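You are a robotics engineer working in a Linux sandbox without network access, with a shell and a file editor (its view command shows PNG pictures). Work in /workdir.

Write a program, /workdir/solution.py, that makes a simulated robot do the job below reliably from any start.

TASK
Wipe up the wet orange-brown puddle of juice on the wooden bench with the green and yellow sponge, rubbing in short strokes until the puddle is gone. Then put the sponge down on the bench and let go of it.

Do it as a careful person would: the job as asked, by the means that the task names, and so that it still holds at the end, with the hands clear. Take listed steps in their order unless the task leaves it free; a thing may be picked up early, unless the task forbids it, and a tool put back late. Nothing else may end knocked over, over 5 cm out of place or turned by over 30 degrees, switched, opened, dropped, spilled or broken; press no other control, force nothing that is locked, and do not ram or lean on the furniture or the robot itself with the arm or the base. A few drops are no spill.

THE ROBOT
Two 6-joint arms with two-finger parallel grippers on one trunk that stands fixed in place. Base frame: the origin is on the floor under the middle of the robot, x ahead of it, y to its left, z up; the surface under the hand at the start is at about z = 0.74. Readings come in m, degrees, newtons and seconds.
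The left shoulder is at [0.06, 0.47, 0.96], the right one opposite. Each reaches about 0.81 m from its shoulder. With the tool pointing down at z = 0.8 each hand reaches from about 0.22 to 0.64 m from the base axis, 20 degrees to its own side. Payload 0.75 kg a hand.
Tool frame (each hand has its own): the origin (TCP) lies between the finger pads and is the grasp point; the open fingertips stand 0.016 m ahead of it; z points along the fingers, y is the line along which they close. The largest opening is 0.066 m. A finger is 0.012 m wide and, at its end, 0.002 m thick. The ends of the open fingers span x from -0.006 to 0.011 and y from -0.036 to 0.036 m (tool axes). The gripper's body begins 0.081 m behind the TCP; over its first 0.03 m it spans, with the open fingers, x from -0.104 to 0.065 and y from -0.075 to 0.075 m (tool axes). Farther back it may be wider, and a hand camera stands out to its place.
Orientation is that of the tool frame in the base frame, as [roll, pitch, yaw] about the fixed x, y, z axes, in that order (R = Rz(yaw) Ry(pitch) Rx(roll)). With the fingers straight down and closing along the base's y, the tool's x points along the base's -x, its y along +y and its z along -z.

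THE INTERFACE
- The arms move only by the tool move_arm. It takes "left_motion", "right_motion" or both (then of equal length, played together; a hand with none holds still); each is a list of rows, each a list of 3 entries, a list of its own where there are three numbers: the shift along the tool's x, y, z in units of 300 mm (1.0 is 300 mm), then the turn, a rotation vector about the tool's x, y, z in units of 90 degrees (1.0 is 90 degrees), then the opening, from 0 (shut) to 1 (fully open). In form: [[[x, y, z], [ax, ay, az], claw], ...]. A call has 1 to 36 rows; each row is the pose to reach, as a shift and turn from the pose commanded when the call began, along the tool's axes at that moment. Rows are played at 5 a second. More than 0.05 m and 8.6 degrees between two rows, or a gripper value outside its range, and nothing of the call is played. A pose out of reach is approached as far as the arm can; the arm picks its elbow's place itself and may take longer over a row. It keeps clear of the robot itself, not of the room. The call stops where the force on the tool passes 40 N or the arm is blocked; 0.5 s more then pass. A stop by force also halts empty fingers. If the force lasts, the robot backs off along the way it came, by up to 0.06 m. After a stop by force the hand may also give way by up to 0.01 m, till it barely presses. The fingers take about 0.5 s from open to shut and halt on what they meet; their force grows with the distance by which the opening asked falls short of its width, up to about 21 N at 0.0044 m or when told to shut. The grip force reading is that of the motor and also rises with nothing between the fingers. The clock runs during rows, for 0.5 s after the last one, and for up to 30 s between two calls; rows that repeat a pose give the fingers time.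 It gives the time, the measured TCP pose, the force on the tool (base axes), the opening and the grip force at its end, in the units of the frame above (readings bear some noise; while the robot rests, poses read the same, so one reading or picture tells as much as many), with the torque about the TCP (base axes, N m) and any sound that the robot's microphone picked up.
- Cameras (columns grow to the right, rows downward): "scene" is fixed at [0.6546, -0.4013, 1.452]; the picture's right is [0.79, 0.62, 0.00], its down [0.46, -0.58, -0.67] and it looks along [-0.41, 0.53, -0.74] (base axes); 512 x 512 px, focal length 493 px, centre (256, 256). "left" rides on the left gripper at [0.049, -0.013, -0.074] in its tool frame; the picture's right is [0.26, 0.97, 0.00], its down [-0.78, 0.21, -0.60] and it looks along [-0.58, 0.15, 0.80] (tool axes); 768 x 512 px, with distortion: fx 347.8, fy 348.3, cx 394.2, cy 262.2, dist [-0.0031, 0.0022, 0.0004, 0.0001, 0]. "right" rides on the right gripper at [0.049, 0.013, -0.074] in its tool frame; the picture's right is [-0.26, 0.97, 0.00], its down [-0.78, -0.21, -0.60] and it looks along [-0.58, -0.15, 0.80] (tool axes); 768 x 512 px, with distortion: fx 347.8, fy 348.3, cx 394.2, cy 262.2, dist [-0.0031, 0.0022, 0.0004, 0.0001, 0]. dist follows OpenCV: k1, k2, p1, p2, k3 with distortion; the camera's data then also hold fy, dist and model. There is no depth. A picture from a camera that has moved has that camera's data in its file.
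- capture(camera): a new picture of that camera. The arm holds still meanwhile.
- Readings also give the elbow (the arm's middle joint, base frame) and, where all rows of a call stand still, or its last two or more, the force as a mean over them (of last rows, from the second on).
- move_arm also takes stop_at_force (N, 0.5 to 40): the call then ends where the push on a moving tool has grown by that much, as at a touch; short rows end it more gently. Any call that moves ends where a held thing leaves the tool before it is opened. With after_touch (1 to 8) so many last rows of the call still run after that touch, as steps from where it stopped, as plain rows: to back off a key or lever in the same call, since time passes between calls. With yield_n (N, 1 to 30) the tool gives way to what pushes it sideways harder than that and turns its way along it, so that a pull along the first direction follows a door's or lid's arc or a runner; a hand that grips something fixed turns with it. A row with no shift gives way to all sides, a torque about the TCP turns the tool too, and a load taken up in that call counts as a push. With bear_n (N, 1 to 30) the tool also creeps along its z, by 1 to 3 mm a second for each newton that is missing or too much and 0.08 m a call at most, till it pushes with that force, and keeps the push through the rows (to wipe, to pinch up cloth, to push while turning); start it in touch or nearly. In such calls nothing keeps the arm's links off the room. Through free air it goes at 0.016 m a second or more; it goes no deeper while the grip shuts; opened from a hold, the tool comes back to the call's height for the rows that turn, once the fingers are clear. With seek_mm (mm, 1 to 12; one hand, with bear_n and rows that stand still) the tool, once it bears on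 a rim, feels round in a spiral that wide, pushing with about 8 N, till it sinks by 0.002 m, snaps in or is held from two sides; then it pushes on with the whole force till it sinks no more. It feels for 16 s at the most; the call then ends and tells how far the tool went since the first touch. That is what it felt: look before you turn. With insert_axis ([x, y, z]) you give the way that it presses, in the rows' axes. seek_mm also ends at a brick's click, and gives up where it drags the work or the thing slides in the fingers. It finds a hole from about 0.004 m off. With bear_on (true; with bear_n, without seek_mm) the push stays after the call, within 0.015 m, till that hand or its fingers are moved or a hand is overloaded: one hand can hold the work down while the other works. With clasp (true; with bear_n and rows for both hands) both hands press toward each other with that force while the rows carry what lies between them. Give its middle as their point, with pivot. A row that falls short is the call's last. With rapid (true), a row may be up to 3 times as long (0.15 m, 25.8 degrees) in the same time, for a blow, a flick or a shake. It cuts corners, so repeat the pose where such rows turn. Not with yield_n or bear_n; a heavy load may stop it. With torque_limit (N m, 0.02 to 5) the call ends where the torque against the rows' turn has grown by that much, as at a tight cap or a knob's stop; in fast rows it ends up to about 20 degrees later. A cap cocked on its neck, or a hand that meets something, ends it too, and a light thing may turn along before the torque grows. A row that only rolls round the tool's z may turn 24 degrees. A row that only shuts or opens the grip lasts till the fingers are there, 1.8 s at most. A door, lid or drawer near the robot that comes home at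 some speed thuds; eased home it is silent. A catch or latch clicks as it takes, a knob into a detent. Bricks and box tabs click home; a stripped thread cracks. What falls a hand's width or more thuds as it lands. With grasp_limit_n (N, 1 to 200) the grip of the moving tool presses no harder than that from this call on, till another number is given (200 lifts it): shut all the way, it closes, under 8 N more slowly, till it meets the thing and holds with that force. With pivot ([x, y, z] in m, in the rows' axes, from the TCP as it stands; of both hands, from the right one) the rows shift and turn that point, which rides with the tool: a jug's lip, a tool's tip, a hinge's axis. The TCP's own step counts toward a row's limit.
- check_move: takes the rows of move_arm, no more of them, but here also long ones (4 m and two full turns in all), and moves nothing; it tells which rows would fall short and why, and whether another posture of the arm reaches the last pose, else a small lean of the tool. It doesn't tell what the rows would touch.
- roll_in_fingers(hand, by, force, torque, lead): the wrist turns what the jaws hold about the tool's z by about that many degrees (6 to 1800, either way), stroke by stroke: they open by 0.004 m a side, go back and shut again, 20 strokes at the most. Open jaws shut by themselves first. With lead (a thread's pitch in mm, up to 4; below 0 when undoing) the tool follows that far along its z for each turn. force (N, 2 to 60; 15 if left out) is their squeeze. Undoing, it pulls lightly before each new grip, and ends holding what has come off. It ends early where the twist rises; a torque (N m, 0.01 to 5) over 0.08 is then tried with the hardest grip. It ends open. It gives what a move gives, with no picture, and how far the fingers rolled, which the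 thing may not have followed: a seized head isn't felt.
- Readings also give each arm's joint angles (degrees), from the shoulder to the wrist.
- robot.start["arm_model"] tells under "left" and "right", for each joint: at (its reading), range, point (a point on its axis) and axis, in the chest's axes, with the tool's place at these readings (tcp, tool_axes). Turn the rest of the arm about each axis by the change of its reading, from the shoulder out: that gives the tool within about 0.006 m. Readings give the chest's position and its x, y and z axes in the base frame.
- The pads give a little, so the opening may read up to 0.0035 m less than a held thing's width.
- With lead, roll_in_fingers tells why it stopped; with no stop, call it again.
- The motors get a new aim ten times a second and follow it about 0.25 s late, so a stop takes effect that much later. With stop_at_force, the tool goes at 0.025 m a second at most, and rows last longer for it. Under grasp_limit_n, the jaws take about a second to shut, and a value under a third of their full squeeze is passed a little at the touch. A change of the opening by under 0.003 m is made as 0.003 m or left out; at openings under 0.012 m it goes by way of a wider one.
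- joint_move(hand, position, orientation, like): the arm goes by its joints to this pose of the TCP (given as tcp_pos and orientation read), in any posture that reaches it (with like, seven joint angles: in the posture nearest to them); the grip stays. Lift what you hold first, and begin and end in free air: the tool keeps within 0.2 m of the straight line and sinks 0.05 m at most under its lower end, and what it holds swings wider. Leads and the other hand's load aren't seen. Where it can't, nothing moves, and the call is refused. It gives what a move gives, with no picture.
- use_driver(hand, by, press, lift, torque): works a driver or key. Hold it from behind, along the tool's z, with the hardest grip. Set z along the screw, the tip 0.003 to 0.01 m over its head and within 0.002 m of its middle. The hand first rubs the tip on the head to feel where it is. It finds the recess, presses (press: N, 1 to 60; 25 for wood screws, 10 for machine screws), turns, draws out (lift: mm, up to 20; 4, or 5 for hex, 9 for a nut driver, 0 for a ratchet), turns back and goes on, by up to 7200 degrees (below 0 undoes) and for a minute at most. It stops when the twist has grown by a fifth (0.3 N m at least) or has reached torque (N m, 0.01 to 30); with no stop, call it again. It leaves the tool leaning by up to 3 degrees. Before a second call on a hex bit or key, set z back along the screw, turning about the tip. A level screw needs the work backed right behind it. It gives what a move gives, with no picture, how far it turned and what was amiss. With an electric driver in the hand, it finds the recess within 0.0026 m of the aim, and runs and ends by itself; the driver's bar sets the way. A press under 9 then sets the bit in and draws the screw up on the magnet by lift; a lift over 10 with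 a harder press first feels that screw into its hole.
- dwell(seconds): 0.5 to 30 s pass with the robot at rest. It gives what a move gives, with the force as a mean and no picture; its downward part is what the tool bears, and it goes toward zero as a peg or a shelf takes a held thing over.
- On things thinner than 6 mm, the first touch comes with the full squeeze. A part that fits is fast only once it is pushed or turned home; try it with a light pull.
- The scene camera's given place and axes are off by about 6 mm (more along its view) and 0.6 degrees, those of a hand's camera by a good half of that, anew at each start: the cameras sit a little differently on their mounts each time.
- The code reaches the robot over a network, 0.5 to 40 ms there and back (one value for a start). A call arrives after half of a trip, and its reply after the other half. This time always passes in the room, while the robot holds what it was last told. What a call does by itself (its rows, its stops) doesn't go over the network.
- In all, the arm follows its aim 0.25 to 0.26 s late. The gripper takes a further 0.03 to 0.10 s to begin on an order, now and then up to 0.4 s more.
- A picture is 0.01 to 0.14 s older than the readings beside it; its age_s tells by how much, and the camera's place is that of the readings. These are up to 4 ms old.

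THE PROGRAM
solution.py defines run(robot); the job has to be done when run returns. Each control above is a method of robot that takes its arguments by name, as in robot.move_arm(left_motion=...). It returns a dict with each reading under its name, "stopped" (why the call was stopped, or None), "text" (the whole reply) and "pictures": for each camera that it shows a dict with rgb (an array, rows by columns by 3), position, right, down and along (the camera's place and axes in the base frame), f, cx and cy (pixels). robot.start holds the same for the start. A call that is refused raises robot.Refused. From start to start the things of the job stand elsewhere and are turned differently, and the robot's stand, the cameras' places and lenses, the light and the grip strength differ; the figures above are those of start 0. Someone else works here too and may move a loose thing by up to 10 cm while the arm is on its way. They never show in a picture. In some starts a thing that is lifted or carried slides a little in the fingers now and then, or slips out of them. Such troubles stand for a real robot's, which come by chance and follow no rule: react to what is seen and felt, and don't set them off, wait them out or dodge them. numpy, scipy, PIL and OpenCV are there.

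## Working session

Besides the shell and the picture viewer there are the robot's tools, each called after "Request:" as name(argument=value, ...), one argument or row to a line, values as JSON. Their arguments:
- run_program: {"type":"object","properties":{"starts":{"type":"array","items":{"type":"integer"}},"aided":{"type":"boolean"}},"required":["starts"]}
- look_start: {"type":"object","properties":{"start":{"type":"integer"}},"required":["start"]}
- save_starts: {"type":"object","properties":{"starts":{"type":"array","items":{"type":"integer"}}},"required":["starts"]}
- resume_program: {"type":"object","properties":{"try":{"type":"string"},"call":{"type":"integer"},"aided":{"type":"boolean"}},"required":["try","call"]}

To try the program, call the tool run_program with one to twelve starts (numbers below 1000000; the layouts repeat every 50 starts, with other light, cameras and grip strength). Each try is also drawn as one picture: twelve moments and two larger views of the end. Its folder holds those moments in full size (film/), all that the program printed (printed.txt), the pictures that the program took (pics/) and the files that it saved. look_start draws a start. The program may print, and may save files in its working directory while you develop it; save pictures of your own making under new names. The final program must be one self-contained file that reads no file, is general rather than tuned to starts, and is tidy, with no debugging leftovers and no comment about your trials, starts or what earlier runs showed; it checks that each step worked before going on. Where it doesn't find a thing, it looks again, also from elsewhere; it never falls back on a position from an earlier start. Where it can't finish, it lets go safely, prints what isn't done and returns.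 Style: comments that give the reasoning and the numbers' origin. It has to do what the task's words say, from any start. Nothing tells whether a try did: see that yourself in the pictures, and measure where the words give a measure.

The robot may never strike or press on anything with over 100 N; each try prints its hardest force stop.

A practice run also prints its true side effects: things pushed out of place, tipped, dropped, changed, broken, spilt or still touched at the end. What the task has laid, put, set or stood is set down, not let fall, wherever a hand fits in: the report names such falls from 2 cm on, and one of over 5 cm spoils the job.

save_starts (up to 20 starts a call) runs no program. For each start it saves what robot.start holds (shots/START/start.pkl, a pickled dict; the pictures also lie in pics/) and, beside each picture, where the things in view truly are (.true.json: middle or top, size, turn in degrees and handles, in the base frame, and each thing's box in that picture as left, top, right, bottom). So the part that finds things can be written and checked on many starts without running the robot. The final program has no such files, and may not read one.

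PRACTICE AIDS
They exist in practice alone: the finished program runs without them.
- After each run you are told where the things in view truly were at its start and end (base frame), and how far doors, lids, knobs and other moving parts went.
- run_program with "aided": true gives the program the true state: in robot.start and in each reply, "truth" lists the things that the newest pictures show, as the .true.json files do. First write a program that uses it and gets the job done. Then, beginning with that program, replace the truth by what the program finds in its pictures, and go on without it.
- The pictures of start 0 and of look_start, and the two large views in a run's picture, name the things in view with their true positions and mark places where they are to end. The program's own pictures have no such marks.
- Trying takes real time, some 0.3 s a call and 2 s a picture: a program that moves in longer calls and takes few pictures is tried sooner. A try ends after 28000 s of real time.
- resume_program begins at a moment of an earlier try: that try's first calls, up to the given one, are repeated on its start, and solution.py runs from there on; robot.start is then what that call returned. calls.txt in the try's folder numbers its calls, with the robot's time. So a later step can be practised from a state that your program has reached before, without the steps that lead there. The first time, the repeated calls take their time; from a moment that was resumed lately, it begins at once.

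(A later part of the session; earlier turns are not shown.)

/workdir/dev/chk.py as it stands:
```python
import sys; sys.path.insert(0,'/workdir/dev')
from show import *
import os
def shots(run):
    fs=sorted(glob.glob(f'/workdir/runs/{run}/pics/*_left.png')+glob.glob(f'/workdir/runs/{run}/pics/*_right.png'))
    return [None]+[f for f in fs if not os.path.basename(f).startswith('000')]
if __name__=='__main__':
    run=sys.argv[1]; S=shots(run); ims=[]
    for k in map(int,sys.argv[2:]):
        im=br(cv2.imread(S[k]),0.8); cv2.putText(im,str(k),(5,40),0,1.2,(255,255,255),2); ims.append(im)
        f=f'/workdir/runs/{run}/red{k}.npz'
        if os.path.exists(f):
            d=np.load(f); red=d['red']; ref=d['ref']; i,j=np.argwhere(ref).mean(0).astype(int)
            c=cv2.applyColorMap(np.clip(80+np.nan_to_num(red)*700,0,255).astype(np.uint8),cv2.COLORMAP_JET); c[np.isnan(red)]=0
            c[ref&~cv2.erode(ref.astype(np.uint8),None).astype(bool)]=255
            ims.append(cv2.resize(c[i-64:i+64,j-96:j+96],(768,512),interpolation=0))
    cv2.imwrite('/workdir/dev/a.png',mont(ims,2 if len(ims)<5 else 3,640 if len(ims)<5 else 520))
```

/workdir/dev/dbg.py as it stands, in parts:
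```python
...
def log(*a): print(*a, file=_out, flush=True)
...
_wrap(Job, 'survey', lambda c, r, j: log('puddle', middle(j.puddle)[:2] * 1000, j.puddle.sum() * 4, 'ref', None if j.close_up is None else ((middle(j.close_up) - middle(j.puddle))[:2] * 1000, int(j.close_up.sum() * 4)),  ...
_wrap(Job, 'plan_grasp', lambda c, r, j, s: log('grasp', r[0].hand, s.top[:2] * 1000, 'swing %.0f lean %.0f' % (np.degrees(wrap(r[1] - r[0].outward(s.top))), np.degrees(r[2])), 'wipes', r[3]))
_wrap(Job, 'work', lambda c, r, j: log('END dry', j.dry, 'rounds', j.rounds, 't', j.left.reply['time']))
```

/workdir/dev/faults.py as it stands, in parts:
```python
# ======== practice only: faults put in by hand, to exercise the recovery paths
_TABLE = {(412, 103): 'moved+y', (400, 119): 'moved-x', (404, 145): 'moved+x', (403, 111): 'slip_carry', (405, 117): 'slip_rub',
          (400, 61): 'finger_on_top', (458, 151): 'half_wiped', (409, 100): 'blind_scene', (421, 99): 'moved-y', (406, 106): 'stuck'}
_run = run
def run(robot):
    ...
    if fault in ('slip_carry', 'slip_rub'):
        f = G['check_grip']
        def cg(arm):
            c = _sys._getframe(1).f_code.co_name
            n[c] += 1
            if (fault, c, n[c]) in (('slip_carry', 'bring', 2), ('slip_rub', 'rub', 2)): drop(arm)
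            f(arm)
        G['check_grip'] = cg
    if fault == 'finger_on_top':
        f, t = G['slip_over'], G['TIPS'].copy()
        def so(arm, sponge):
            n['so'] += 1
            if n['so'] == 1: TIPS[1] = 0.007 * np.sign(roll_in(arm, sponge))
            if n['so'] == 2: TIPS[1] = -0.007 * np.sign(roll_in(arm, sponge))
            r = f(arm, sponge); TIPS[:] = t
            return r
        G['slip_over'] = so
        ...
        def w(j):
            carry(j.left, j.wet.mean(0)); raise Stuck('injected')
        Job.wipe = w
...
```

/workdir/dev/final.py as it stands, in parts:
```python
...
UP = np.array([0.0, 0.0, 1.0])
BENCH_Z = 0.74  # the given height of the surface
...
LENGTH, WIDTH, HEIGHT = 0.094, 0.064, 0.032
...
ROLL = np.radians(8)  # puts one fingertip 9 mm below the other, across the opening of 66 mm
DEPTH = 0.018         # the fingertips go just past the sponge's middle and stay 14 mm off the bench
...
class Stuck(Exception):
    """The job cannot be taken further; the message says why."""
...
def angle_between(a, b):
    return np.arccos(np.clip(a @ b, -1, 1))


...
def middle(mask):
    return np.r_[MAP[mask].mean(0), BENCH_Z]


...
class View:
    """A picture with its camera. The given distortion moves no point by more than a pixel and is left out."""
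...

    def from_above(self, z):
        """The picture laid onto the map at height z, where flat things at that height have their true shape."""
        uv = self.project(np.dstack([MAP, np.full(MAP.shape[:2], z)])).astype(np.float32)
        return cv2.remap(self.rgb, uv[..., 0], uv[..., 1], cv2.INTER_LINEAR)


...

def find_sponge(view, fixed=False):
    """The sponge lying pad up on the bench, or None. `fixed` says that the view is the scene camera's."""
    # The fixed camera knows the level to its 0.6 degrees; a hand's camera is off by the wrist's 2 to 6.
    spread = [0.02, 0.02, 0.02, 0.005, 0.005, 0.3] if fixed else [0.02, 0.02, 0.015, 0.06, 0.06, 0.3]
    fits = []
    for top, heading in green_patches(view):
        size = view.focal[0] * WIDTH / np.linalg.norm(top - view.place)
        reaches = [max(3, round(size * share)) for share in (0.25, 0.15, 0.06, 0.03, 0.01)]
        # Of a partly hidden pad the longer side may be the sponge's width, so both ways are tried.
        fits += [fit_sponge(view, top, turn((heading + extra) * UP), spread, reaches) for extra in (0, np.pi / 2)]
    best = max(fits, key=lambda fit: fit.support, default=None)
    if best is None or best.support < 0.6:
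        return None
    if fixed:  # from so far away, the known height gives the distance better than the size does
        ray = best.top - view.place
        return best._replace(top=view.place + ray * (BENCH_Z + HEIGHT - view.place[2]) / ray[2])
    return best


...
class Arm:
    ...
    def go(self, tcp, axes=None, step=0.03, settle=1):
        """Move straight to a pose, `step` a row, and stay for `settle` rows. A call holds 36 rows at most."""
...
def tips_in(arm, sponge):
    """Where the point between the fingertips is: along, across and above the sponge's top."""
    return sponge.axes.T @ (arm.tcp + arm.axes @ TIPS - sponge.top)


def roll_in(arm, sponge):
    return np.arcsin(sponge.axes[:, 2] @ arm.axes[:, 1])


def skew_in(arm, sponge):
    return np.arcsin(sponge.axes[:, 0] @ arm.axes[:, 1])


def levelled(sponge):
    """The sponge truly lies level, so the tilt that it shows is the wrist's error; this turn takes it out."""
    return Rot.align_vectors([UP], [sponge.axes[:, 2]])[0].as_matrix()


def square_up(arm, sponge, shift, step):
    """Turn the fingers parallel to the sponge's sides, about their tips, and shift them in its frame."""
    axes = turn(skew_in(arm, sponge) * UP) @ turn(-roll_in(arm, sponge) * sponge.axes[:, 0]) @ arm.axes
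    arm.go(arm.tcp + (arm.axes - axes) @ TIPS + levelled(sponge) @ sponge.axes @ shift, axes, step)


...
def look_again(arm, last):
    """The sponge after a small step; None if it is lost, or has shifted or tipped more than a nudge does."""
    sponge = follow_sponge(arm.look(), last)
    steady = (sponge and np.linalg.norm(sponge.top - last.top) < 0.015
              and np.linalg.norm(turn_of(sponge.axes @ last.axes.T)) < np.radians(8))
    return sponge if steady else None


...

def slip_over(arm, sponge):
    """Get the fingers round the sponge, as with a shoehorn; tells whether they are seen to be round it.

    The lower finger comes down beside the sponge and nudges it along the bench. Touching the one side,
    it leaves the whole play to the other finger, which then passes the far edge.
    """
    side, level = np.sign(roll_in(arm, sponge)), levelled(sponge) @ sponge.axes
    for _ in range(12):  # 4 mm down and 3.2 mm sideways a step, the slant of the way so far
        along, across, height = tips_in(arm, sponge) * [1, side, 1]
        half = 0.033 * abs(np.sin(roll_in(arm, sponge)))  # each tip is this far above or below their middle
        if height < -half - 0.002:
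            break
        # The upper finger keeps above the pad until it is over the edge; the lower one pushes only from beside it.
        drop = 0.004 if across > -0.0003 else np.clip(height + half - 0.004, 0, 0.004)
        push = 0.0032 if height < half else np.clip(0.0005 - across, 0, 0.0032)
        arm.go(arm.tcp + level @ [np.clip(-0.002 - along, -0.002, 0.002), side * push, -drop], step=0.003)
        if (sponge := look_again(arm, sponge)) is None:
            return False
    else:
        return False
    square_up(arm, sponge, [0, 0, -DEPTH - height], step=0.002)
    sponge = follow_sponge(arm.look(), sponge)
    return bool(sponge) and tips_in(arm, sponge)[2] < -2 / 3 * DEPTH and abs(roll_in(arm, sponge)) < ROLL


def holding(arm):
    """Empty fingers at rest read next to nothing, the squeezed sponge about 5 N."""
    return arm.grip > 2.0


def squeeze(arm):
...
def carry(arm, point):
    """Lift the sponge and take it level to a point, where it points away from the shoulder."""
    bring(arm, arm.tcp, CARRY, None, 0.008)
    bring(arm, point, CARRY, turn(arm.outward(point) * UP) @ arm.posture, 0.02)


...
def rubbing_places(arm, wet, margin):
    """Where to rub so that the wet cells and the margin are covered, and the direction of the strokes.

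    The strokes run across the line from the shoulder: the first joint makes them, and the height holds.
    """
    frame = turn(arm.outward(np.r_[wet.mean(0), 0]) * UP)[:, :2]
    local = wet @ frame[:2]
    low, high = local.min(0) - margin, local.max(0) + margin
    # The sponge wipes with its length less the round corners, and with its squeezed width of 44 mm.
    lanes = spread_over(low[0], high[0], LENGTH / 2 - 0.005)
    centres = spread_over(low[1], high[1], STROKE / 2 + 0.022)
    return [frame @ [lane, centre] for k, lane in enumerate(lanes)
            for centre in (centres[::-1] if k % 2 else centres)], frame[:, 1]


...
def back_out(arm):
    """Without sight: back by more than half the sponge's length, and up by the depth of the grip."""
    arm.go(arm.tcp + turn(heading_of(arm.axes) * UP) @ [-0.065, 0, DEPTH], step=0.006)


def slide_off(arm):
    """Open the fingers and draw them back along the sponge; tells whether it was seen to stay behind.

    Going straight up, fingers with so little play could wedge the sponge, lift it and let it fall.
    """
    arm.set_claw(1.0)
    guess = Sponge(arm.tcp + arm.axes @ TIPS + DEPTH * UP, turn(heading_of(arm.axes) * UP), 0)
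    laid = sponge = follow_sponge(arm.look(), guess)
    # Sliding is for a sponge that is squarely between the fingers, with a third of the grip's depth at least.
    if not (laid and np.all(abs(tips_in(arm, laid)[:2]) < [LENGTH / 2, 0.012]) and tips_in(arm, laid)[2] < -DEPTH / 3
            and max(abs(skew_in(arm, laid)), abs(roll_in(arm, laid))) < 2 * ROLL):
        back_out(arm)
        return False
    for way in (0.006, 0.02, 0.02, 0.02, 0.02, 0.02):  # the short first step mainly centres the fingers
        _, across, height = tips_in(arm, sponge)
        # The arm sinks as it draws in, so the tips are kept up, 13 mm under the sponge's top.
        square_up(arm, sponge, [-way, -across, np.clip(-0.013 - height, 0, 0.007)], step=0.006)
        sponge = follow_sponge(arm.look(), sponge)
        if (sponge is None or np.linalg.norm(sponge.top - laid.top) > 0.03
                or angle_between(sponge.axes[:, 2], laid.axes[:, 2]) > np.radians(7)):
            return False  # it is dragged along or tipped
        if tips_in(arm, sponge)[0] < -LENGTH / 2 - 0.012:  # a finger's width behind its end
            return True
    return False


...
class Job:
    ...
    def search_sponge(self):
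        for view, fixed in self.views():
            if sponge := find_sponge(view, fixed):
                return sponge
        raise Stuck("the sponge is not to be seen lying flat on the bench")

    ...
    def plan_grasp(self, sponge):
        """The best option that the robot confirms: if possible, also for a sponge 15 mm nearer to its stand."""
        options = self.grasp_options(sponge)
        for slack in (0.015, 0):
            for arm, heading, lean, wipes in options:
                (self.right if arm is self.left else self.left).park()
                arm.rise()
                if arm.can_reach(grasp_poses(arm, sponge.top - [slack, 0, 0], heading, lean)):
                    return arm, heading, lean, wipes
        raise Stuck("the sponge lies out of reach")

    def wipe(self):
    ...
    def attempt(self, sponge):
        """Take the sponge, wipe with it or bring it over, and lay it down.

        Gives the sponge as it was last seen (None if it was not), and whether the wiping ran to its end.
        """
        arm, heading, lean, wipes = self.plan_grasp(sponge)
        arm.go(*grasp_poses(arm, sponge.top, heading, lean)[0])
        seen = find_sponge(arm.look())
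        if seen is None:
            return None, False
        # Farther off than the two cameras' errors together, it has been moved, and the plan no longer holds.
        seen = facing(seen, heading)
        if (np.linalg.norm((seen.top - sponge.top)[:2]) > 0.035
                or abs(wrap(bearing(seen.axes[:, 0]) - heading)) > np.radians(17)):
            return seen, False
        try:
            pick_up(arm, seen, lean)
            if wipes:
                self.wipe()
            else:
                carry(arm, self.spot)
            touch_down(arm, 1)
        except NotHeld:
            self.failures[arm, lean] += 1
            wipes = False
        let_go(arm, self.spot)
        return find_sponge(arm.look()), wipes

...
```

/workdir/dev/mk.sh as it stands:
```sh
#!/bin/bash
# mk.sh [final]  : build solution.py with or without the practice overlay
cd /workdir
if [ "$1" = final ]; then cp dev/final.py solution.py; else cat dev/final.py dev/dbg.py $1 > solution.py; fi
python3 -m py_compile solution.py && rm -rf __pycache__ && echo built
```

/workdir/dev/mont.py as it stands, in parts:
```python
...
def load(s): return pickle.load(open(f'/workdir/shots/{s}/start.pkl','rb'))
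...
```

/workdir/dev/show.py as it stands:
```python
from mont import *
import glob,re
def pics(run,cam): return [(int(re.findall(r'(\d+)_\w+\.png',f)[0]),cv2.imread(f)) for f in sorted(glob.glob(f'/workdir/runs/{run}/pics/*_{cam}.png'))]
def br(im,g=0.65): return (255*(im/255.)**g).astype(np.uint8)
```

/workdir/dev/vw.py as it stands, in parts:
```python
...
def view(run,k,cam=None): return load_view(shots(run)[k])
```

```bash
cd /workdir; grep -v "^  mount\|^find\|^  down\|^  diag" runs/015_start33/log.txt | cut -c1-170 | sed -n 1,48p;  grep "^  see" runs/015_start26/log.txt | cut -c1-140
```

```text
FAULT slip_rub
puddle [404.9 116.8] 4956 ref (array([  6.7, -19.5]), 5392) spot [300.   0.]
grasp left [456.8 -22.4] swing 45 lean 25 wipes True
  see    #2 q 0.87 tips [-66.1  46.1  75.5] roll -8.9 yaw 5.3 n [-4.1 -1.2] top [451.9 -52.6 775.9] z 863.8
  STOP set_claw t 22.1 tcp [442.6 -57.8 772.3] F [-10.5  20.    0.3] gap 44.2 grip 5.9 stopped in row 3 (left hand): the held thing left the tool
  set_claw t 23.5 tcp [442.7 -57.9 772.6] F [-6.5 12.7  0.9] gap 44.2 grip 6.2 
held z 772.6 gap 44.2 grip 6.2
  carry  t 24.6 tcp [440.5 -54.6 772.2] F [-1.8  5.9 -5.1] gap 44.2 grip 6.5 
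  carry  t 25.7 tcp [442.2 -56.7 786.2] F [-3.3  4.4 -6. ] gap 44.2 grip 6.6 
  carry  t 28.4 tcp [376.2 123.8 790. ] F [  9.3 -12.5  -9.5] gap 44.2 grip 5.6 
  touch_down t 29.8 tcp [378.7 120.9 791.9] F [ 4.  -3.7  3.8] gap 44.2 grip 5.7 
  touch_down t 31.3 tcp [377.9 122.8 778.6] F [ 1.1 -2.8  6.6] gap 44.2 grip 6.5 
  touch_down t 33.0 tcp [377.  124.4 772.4] F [-5.   5.9  7.1] gap 44.2 grip 6.0 
  rub    t 36.7 tcp [377.8 117.7 764.5] F [-6.1  1.7  8.9] gap 44.5 grip 6.5 
  rub    t 40.8 tcp [394.1 136.8 761.2] F [-7.7  5.  10. ] gap 45.2 grip 5.6 
  set_claw t 47.5 tcp [342.7 198.  780.5] F [  6.2  -7.  -10. ] gap 45.0 grip 0.1 
INJECTED drop; grip 0.1
NOTHELD in check_grip cg
  set_claw t 49.0 tcp [342.6 197.8 780.8] F [  2.7  -5.4 -10.8] gap 66.0 grip 0.0 
  out    #13 NONE
BACK_OUT
SLIDE_OFF failed
  set_claw t 53.7 tcp [299.1 242.5 801. ] F [  5.3  -6.  -10. ] gap 45.0 grip 0.1 
  set_claw t 55.2 tcp [299.  242.5 801.3] F [ 6.7 -8.7 -8.7] gap 66.0 grip 0.0 
REGRIP False
TEXT rise left hand out of reach, approached as far as the arm can: row 1 (row 1: the arm can't take that pose from this posture; short by 0.024 m and 0.0 degrees)
  see    #14 NONE
grasp left [394.3 176.2] swing -6 lean 5 wipes True
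  see    #15 q 1.00 tips [-53.5  -5.5  85.6] roll 6.1 yaw 6.1 n [ 0.6 -1.8] top [396.9 154.  772.7] z 874.9
  STOP set_claw t 77.7 tcp [399.9 163.9 765.4] F [ 4.4 -3.7  1.2] gap 46.0 grip 4.9 stopped in row 2 (left hand): the held thing left the tool
  set_claw t 79.0 tcp [399.8 164.  765.3] F [ 3.5 -3.6  0. ] gap 46.2 grip 5.1 
held z 765.3 gap 46.2 grip 5.1
  carry  t 80.1 tcp [396.7 167.3 768.3] F [  6.   -4.7 -10.6] gap 46.2 grip 5.2 
  carry  t 81.2 tcp [397.8 166.4 778.8] F [ 0.1  1.2 -9.9] gap 46.2 grip 5.6 
  carry  t 82.5 tcp [375.9 128.  786. ] F [-0.9  3.4 -4.6] gap 46.2 grip 5.2 
  touch_down t 84.1 tcp [381.3 121.9 784.4] F [-1.4  2.   5. ] gap 46.2 grip 5.3 
  touch_down t 85.6 tcp [377.4 125.6 768. ] F [ 1.9 -1.5  6.3] gap 46.2 grip 5.4 
  touch_down t 87.3 tcp [377.7 125.7 764. ] F [-4.2  3.8  9. ] gap 46.5 grip 5.7 
  rub    t 91.0 tcp [372.4 123.8 760.8] F [-4.7  0.9  9.4] gap 46.5 grip 6.1 
  rub    t 94.6 tcp [390.2 141.3 759.8] F [-3.3 -2.2  9.7] gap 46.5 grip 6.1 
  rub    t 98.5 tcp [412.8 117.2 758.9] F [-4.8 -0.2  8.3] gap 46.5 grip 5.8 
  rub    t 102.4 tcp [400.3 101.4 757.7] F [-3.9 -3.3  9.2] gap 46.5 grip 5.8 
  rub    t 106.3 tcp [423.5  78.7 758.1] F [-3.4 -2.1  9.7] gap 46.2 grip 5.3 
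  rub    t 109.9 tcp [438.3  90.  757.4] F [-9.8  3.7  9.5] gap 46.5 grip 5.3 
  carry  t 111.2 tcp [436.3  96.7 758.8] F [ 2.8 -6.2 -5.7] gap 46.5 grip 5.4 
  carry  t 112.5 tcp [437.8  97.8 770. ] F [ -0.7   0.8 -10. ] gap 46.5 grip 5.5 
  carry  t 113.6 tcp [438.3  92.5 779.7] F [ 0.2  0.8 -9.4] gap 46.5 grip 5.7 
  carry  t 116.2 tcp [305.   -0.4 783. ] F [ 2.9 -3.4 -5.4] gap 46.5 grip 5.8 
  see    #2 q 0.98 tips [-124.2   42.6  172.8] roll -9.9 yaw -68.2 n [-0.9 -1.6] top [ 364.2 -157.6  686.9] z 871.5
  see    #3 q 0.94 tips [  1.3 -76.5 -10.4] roll 8.2 yaw 81.8 n [2.5 1.3] top [ 408.5 -177.2  765.2] z 774.4
  see    #4 q 1.00 tips [-31.6  14.6  96.2] roll -12.2 yaw -0.3 n [ 1.6 -2.3] top [ 405.2 -174.4  766.2] z 879.8
  see    #19 q 1.00 tips [-78.2  -0.2 106.5] roll 0.2 yaw 0.3 n [ 3.6 -0.3] top [299.8  -1.9 767.4] z 894.8
  see    #20 q 1.00 tips [-33.7 -15.7  75.4] roll 8.9 yaw -0.8 n [0.1 1.4] top [292.2   9.5 768.7] z 860.5
  see    #35 q 1.00 tips [-82.6   2.1 110. ] roll -0.3 yaw -0.1 n [0.6 0.9] top [301.9  -5.3 769.3] z 896.5
```

```bash
cd /workdir; awk '/^grasp/{g++} g>=1' runs/012_start3/log.txt | grep "^grasp\|^  diag\|^  down\|^  in \|^  hover" | cut -c1-130 | tail -22; ls runs/015_start33/*.npz; python3 dev/chk.py 015_start33 1 $(ls runs/015_start33/red*.npz | head -1 | grep -o '[0-9]*\.npz' | tr -dc 0-9)
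```

```text
  diag   #8 q 0.99 tips [ 1.5 -0.4 -1.1] roll -8.2 yaw 0.1 n [ 4.4 -1.3] top [ 468.1 -122.9  765.8] z 780.4
  diag   #9 q 0.99 tips [ 1.8 -0.4 -4.6] roll -8.2 yaw 0.7 n [ 4.5 -1.3] top [ 470.8 -120.4  765.9] z 777.0
  diag   #10 q 0.96 tips [ 3.3 -1.4 -8.3] roll -7.4 yaw 3.6 n [ 4.6 -0.5] top [ 473.1 -119.6  766.5] z 773.8
  in     #11 q 0.99 tips [  5.1   0.3 -19.3] roll -0.9 yaw 4.8 n [ 4.3 -1.2] top [ 475.4 -119.3  766.7] z 763.0
grasp left top [250.5 -87.3 772. ] swing -56 lean 15 wipes True
  hover  #14 q 0.99 tips [-59.8 -18.6  76.8] roll 3.4 yaw 1.2 n [ 1.3 -4.3] top [250.4 -91.2 772.5] z 865.5
  down   #15 q 0.89 tips [-26.4 -14.9  48.2] roll 7.7 yaw -0.8 n [ 1.9 -5.1] top [245.3 -93.3 774.2] z 837.8
  down   #16 q 0.95 tips [-13.9 -23.6  25.3] roll 7.7 yaw 0.1 n [ 0.5 -4.5] top [243.8 -93.7 774.1] z 813.7
  down   #17 q 0.97 tips [-12.8 -21.9  24.4] roll 7.9 yaw 0.2 n [ 0.4 -4.5] top [243.6 -93.6 774.1] z 812.9
  down   #18 q 0.97 tips [-12.6 -21.7  24.4] roll 8.0 yaw 0.3 n [ 0.4 -4.4] top [243.6 -93.6 774.2] z 813.0
  diag   #19 q 0.96 tips [-12.4 -21.5  24.6] roll 8.0 yaw 0.3 n [ 0.4 -4.5] top [243.6 -93.5 774.2] z 813.2
  diag   #20 q 0.97 tips [-12.3 -21.5  23.9] roll 7.9 yaw 0.3 n [ 0.4 -4.5] top [243.4 -93.3 774. ] z 812.3
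  diag   #21 q 0.95 tips [ -9.9 -18.   21.3] roll 8.0 yaw 0.5 n [ 0.2 -4.5] top [243.4 -93.3 774. ] z 809.9
  diag   #22 q 0.95 tips [ -9.6 -15.9  17.6] roll 8.1 yaw 0.7 n [ 0.1 -4.4] top [243.2 -93.5 773.7] z 806.1
  diag   #23 q 0.95 tips [-10.6 -12.7  12.9] roll 7.7 yaw 0.6 n [ 0.1 -4.7] top [242.7 -93.2 773.3] z 801.2
  diag   #24 q 0.95 tips [-9.4 -8.6  8.5] roll 7.9 yaw 0.7 n [ 0.2 -4.6] top [242.2 -92.7 773.3] z 797.2
  diag   #25 q 0.94 tips [-10.3  -4.9   4.1] roll 7.8 yaw 0.6 n [ 0.4 -4.7] top [241.9 -92.3 773.3] z 793.1
  diag   #26 q 0.95 tips [-9.  -0.8 -0.3] roll 8.2 yaw 0.6 n [ 0.4 -4.4] top [241.8 -91.9 773.4] z 789.2
  diag   #27 q 0.97 tips [-7.3  0.1 -0.7] roll 8.5 yaw 1.0 n [-0.3 -4. ] top [244.  -92.  773.2] z 788.6
  diag   #28 q 0.94 tips [-7.8  1.  -3. ] roll 8.6 yaw 1.9 n [-0.3 -4. ] top [246.1 -94.2 773.3] z 786.4
  diag   #29 q 0.96 tips [-8.   0.9 -8.7] roll 8.3 yaw 2.4 n [-0.2 -4.2] top [247.2 -95.5 773.3] z 780.9
  in     #30 q 0.97 tips [ -8.    0.  -14.6] roll 0.5 yaw 1.8 n [-0.  -4.1] top [249.2 -95.5 770.9] z 772.8
runs/015_start33/red32.npz
runs/015_start33/red51.npz
runs/015_start33/scene25.npz
runs/015_start33/scene44.npz
runs/015_start33/scene51.npz
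```

View /workdir/dev/a.png

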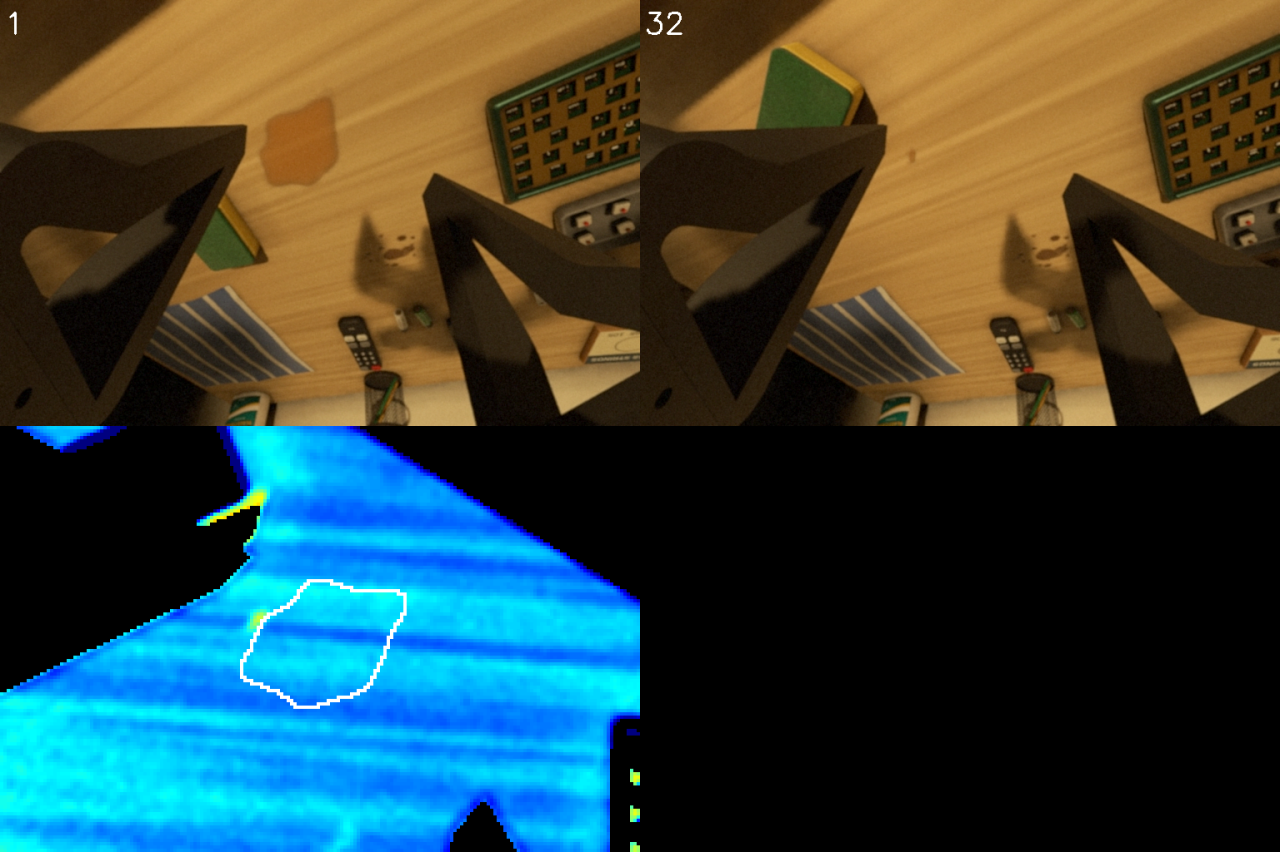

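```bash
cd /workdir; grep "^puddle\|^grasp\|^  rub\|^held\|^  diag\|^left" runs/015_start35/log.txt | cut -c1-135 | sed -n 1,16p; cat > dev/t11.py <<'EOF'
import numpy as np,cv2,glob,re,sys
num=r'[-+]?\d+\.?\d*'
ims=[]
for run in sys.argv[1:]:
    f=sorted(glob.glob(f'/workdir/runs/{run}/red*.npz'),key=lambda s:int(re.findall(r'\d+',s)[-1]))[0]
    d=np.load(f); red,ref=d['red'],d['ref']; i,j=np.argwhere(ref).mean(0).astype(int)
    c=cv2.applyColorMap(np.clip(80+np.nan_to_num(red)*700,0,255).astype(np.uint8),cv2.COLORMAP_JET); c[np.isnan(red)]=0
    c[ref&~cv2.erode(ref.astype(np.uint8),None).astype(bool)]=255
    c=cv2.resize(c[i-50:i+50,j-50:j+50],(500,500),interpolation=0)
    T=open(f'/workdir/runs/{run}/log.txt').read().split('left 0.05')[0].split('left 0.07')[0].split('\ngrasp')[-1]
    for l in T.splitlines():
        if l.startswith('  rub'):
            x,y,z=list(map(float,re.findall(num,l.split('tcp')[1])))[:3]
            cv2.circle(c,(int(((y+460)/2-j+50.5)*5),int(((x-120)/2-i+50.5)*5)),4,(0,0,0),-1)
    ims.append(c)
cv2.imwrite('/workdir/dev/a.png',np.hstack(ims))
EOF
python3 dev/t11.py 015_start35 015_start33 014_start31
```

```text
puddle [458.5 150.8] 5008 ref (array([ -7.5, -11.1]), 5416) spot [300.   0.]
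grasp left [254.5 -40.7] swing 67 lean 5 wipes True
  diag   #7 q 0.96 tips [-2.7  4.6  4. ] roll -7.5 yaw 0.0 n [2.5 2.8] top [243.6 -43.4 774.4] z 794.1
  diag   #8 q 0.97 tips [-1.6 -0.5  0.8] roll -7.9 yaw 0.1 n [2.4 2.7] top [243.7 -43.4 774.2] z 790.8
  diag   #9 q 0.97 tips [-1.8 -0.9 -3.4] roll -7.4 yaw -0.1 n [2.3 3.1] top [244. -45. 774.] z 786.5
  diag   #10 q 0.98 tips [-2.4 -0.8 -7.7] roll -7.2 yaw -0.6 n [2.2 3.3] top [244.1 -47.9 774.3] z 782.6
  diag   #11 q 0.98 tips [ -1.   -0.5 -17.1] roll 0.3 yaw 0.4 n [2.7 3.6] top [242.8 -49.  773.1] z 772.1
held z 772.5 gap 45.8 grip 5.7
  rub    t 35.3 tcp [460.5 109.8 766.9] F [-6.   0.4  9.2] gap 45.8 grip 4.9 
left 0.05 2504 max 0.185 nan 0.00
grasp left [301.2  -1.3] swing 1 lean 5 wipes True
  diag   #24 q 1.00 tips [1.4 2.7 7. ] roll -7.7 yaw -0.4 n [-1.6  3.6] top [305.4   2.7 775.2] z 798.1
  diag   #25 q 1.00 tips [-0.6 -0.4  3. ] roll -7.9 yaw -0.5 n [-1.6  3.5] top [305.7   3.2 775.1] z 794.1
  diag   #26 q 0.90 tips [-1.1 -1.8 -0.4] roll -8.2 yaw -0.7 n [-1.6  3.1] top [305.    3.3 775. ] z 790.7
  diag   #27 q 0.89 tips [-1.2 -2.7 -3. ] roll -8.5 yaw -0.8 n [-1.5  2.7] top [303.8   2.9 774.8] z 788.0
  diag   #28 q 0.88 tips [-1.  -3.4 -5.9] roll -8.6 yaw -0.7 n [-1.4  2.6] top [302.2   2.3 774.9] z 785.2
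```

View /workdir/dev/a.png

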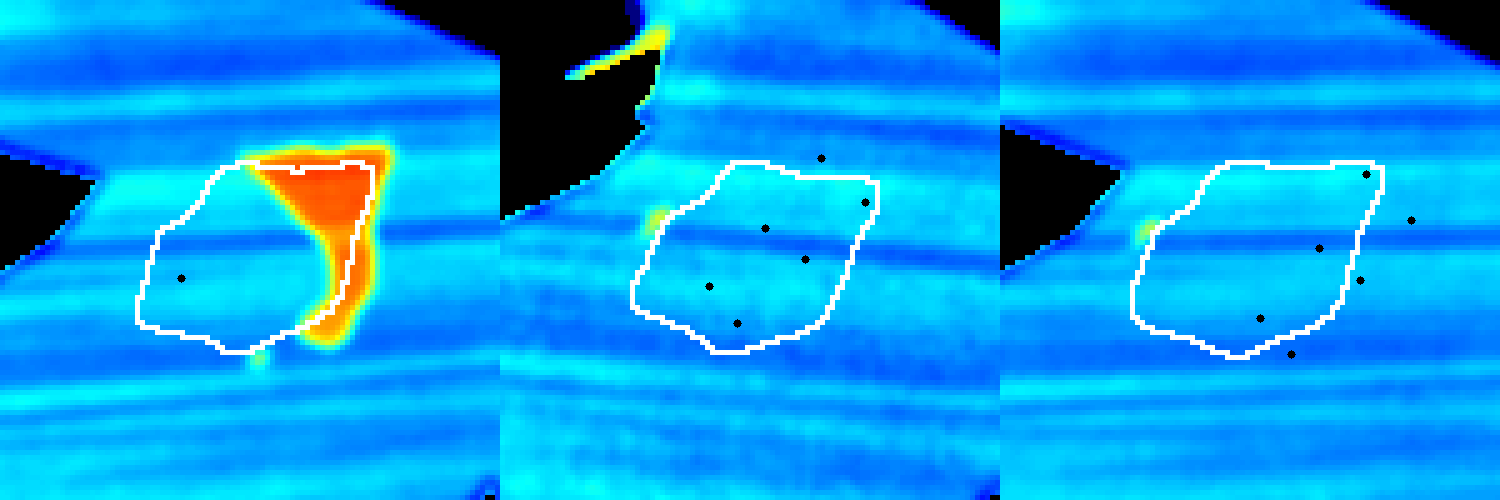

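```bash
cd /workdir/dev; python3 - <<'EOF'
s=open('final.py').read()
def rep(a,b):
    global s
    assert s.count(a)==1,a
    s=s.replace(a,b)
# plausibility
rep('''    best = max(fits, key=lambda fit: fit.support, default=None)
''','''    # A corner of the pad alone fits well at any distance, so a fit must also put the sponge on the bench.
    best = max(filter(lies_flat, fits), key=lambda fit: fit.support, default=None)
''')
rep('''def find_sponge(view, fixed=False):''','''def lies_flat(sponge):
    """On the bench and level, within twice the arm's errors of about 10 mm and 5 degrees."""
    return abs(sponge.top[2] - BENCH_Z - HEIGHT) < 0.02 and angle_between(sponge.axes[:, 2], UP) < np.radians(10)


def find_sponge(view, fixed=False):''')
rep('''    spread = [0.02, 0.02, 0.02, 0.005, 0.005, 0.3] if fixed else [0.02, 0.02, 0.015, 0.06, 0.06, 0.3]
''','''    spread = [0.02, 0.02, 0.02, 0.005, 0.005, 0.3] if fixed else [0.02, 0.02, 0.015, 0.06, 0.06, 0.3]
''')
rep('''    # A corner of the pad alone fits well''','''    if fixed:  # from so far away, the known height gives the distance better than the size does
        fits = [fit._replace(top=view.at_height(fit.top, BENCH_Z + HEIGHT)) for fit in fits]
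    # A corner of the pad alone fits well''')
rep('''    if best is None or best.support < 0.6:
        return None
    if fixed:  # from so far away, the known height gives the distance better than the size does
        ray = best.top - view.place
        return best._replace(top=view.place + ray * (BENCH_Z + HEIGHT - view.place[2]) / ray[2])
    return best
''','''    return best if best and best.support > 0.6 else None
''')
rep('''    def from_above(self, z):''','''    def at_height(self, point, z):
        """The place at height z on the line of sight through a point."""
        ray = point - self.place
        return self.place + ray * (z - self.place[2]) / ray[2]

    def from_above(self, z):''')
# cover
rep('''    # The sponge wipes with its length less the round corners, and with its squeezed width of 44 mm.
''','''    # The sponge wipes with its length less the round corners, and with its squeezed width of 44 mm.
    # The arm trails by more than a row and cuts the turns, so it makes about two thirds of a stroke.
''')
rep("STROKE / 2 + 0.022)","STROKE / 3 + 0.022)")
# slip_over
old=s[s.index("def slip_over("):s.index("def holding(")]
new='''def slip_over(arm, sponge):
    """Get the fingers round the sponge, as with a shoehorn; tells whether they are seen to be round it.

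    The lower finger comes down beside the sponge and nudges it along the bench. Touching the one side,
    it leaves the whole play to the other finger, which then passes the far edge.
    """
    side, level, flat = np.sign(roll_in(arm, sponge)), levelled(sponge) @ sponge.axes, sponge.axes[:, 2]
    for _ in range(15):  # 4 mm down and 3.2 mm sideways a step, the slant of the way so far
        along, across, height = tips_in(arm, sponge) * [1, side, 1]
        half = 0.033 * abs(np.sin(roll_in(arm, sponge)))  # each tip is this far above or below their middle
        if height < -half - 0.002:
            square_up(arm, sponge, [0, 0, -DEPTH - height], step=0.002)
            sponge = look_again(arm, sponge)
            if sponge and tips_in(arm, sponge)[2] < -2 / 3 * DEPTH and abs(roll_in(arm, sponge)) < ROLL:
                return True
            break
        # The upper finger keeps above the pad until it is over the edge; the lower one pushes only from beside it.
        drop = 0.004 if across > -0.0003 else np.clip(height + half - 0.004, 0, 0.004)
        push = 0.0032 if height < half else np.clip(0.0005 - across, 0, 0.0032)
        arm.go(arm.tcp + level @ [np.clip(-0.002 - along, -0.002, 0.002), side * push, -drop], step=0.003)
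        sponge = look_again(arm, sponge)
        # A finger that lands on the pad tips the sponge; the fit alone wavers by half as much as this.
        if sponge is None or angle_between(sponge.axes[:, 2], flat) > np.radians(4):
            break
    # Out by the way they came, the fingers let a tipped sponge fall back flat.
    arm.go(arm.tcp + level @ [0, -side * 0.012, 0.03], step=0.004)
    return False


'''
s=s.replace(old,new)
rep('''    if not (laid and np.all(abs(tips_in(arm, laid)[:2]) < [LENGTH / 2, 0.012]) and tips_in(arm, laid)[2] < -DEPTH / 3
            and max(abs(skew_in(arm, laid)), abs(roll_in(arm, laid))) < 2 * ROLL):
        back_out(arm)
''','''    if not (laid and lies_flat(laid) and between_fingers(arm, laid)):
        back_out(arm)
''')
rep('''    # Sliding is for a sponge that is squarely between the fingers, with a third of the grip's depth at least.
''','')
rep('''def slide_off(arm):''','''def between_fingers(arm, sponge):
    """Squarely so, and with a third of the grip's depth at least."""
    along, across, height = tips_in(arm, sponge)
    return (abs(along) < LENGTH / 2 and abs(across) < 0.012 and height < -DEPTH / 3
            and max(abs(skew_in(arm, sponge)), abs(roll_in(arm, sponge))) < 2 * ROLL)


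def slide_off(arm):''')
# reach
rep('''        raise Stuck("the sponge lies out of reach")
''','''        return None
''')
rep('''        """The best option that the robot confirms: if possible, also for a sponge 15 mm nearer to its stand."""''',
    '''        """The best option that the robot confirms, if possible with 15 mm to spare toward its stand; or None."""''')
rep('''        arm, heading, lean, wipes = self.plan_grasp(sponge)
''','''        plan = self.plan_grasp(sponge) or self.plan_grasp(sponge := self.search_sponge())
        if plan is None:
            raise Stuck("the sponge lies out of reach")
        arm, heading, lean, wipes = plan
''')
open('final.py','w').write(s)
d=open('dbg.py').read()
d=d.replace("lambda c, r, j, s: log('grasp',","lambda c, r, j, s: log('NOPLAN') if r is None else log('grasp',")
open('dbg.py','w').write(d)
f=open('faults.py').read()
f=f.replace("carry(j.left, j.wet.mean(0))","carry(j.left, middle(j.puddle))")
f=f[:f.index("_TABLE =")]+'''_TABLE = {(400, 119): 'moved-x', (404, 145): 'moved+x', (400, 61): 'finger+7-7', (409, 100): 'finger+9-4', (403, 111): 'finger-7+5', (406, 106): 'stuck'}
'''+f[f.index("_run = run"):]
f=f.replace("fault == 'finger_on_top'","fault.startswith('finger')").replace("= 0.007 * np","= 0.001 * int(fault[6:8]) * np").replace("= -0.007 * np","= 0.001 * int(fault[8:10]) * np")
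open('faults.py','w').write(f)
EOF
awk 'length>120' final.py; ./mk.sh dev/faults.py; cat t7.py | head -30
```

```text
built
import sys; sys.path.insert(0,'/workdir/dev')
from vw import *
import re
from multiprocessing import Pool
def one(a):
    run,k,q,tag=a
    f=find_sponge(view(run,k))
    return run,k,tag,q,(0 if f is None else round(float(f.support),2)),(None if f is None else np.degrees(f.axes[:2,2]).round(1))
if __name__=='__main__':
    jobs=[]
    for pre in sys.argv[1:]:
      for d in sorted(glob.glob(f'/workdir/runs/{pre}_*')):
        for l in open(d+'/log.txt'):
            m=re.match(r'\s+(\w+)\s+#(\d+) q ([\d.]+)',l)
            if m: jobs.append((os.path.basename(d),int(m[2]),float(m[3]),m[1]))
    R=Pool(8).map(one,jobs)
    q=np.array([r[4] for r in R]); print(len(R),'mean',q.mean(),'<.85',(q<.85).sum(),'<.7',(q<.7).sum(),'none',(q==0).sum())
    for r in R:
        if r[4]<0.8: print(r)
```

```bash
cd /workdir/dev; python3 - <<'EOF'
s=open('final.py').read()
a='''        plan = self.plan_grasp(sponge) or self.plan_grasp(sponge := self.search_sponge())
        if plan is None:
            raise Stuck("the sponge lies out of reach")
'''
b='''        if not (plan := self.plan_grasp(sponge)):  # before giving up, make sure that it still lies there
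            sponge = self.search_sponge()
            if not (plan := self.plan_grasp(sponge)):
                raise Stuck("the sponge lies out of reach")
'''
assert a in s
open('final.py','w').write(s.replace(a,b))
EOF
./mk.sh dev/faults.py; cat > t12.py <<'EOF'
import sys,os,re,glob,json,pickle,numpy as np
sys.path.insert(0,'/workdir/dev')
import final as M
from PIL import Image
from multiprocessing import Pool
def shots(run):
    fs=sorted(glob.glob(f'/workdir/runs/{run}/pics/*_left.png')+glob.glob(f'/workdir/runs/{run}/pics/*_right.png'))
    return [None]+[f for f in fs if not os.path.basename(f).startswith('000')]
def load(f):
    d=json.load(open(f[:-4]+'.json')); d['rgb']=np.array(Image.open(f).convert('RGB')); return M.View(d)
def one(a):
    run,k=a; f=M.find_sponge(load(shots(run)[k]))
    return run,k,None if f is None else (round(float(f.support),2),round(float(f.top[2]*1000)),round(float(np.degrees(M.angle_between(f.axes[:,2],M.UP))),1))
def scene(s):
    st=pickle.load(open(f'/workdir/shots/{s}/start.pkl','rb')); f=M.find_sponge(M.View(st['pictures']['scene']),True)
    return s,None if f is None else round(float(f.support),2)
if __name__=='__main__':
    jobs=[]
    for pre in sys.argv[1:]:
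      for d in sorted(glob.glob(f'/workdir/runs/{pre}_*')):
        for l in open(d+'/log.txt'):
            m=re.match(r'\s+(see|hover|lies)\s+#(\d+) q',l)
            if m: jobs.append((os.path.basename(d),int(m[2])))
    with Pool(8) as p: R=p.map(one,jobs); S=p.map(scene,range(40))
    print(len(R),'none:',[r[:2] for r in R if r[2] is None]); v=np.array([r[2] for r in R if r[2]])
    print(np.percentile(v,[0,2,50,98,100],axis=0)); print('scene',sorted(S,key=lambda s:s[1] or 0)[:5])
EOF
OMP_NUM_THREADS=1 python3 t12.py 013 014 015
```

```text
built
97 none: []
[[6.7000e-01 7.5500e+02 5.0000e-01]
 [8.7920e-01 7.5692e+02 8.9200e-01]
 [1.0000e+00 7.7000e+02 2.9000e+00]
 [1.0000e+00 7.7908e+02 5.2080e+00]
 [1.0000e+00 7.8300e+02 5.4000e+00]]
scene [(8, 0.91), (0, 0.99), (1, 1.0), (2, 1.0), (3, 1.0)]
```

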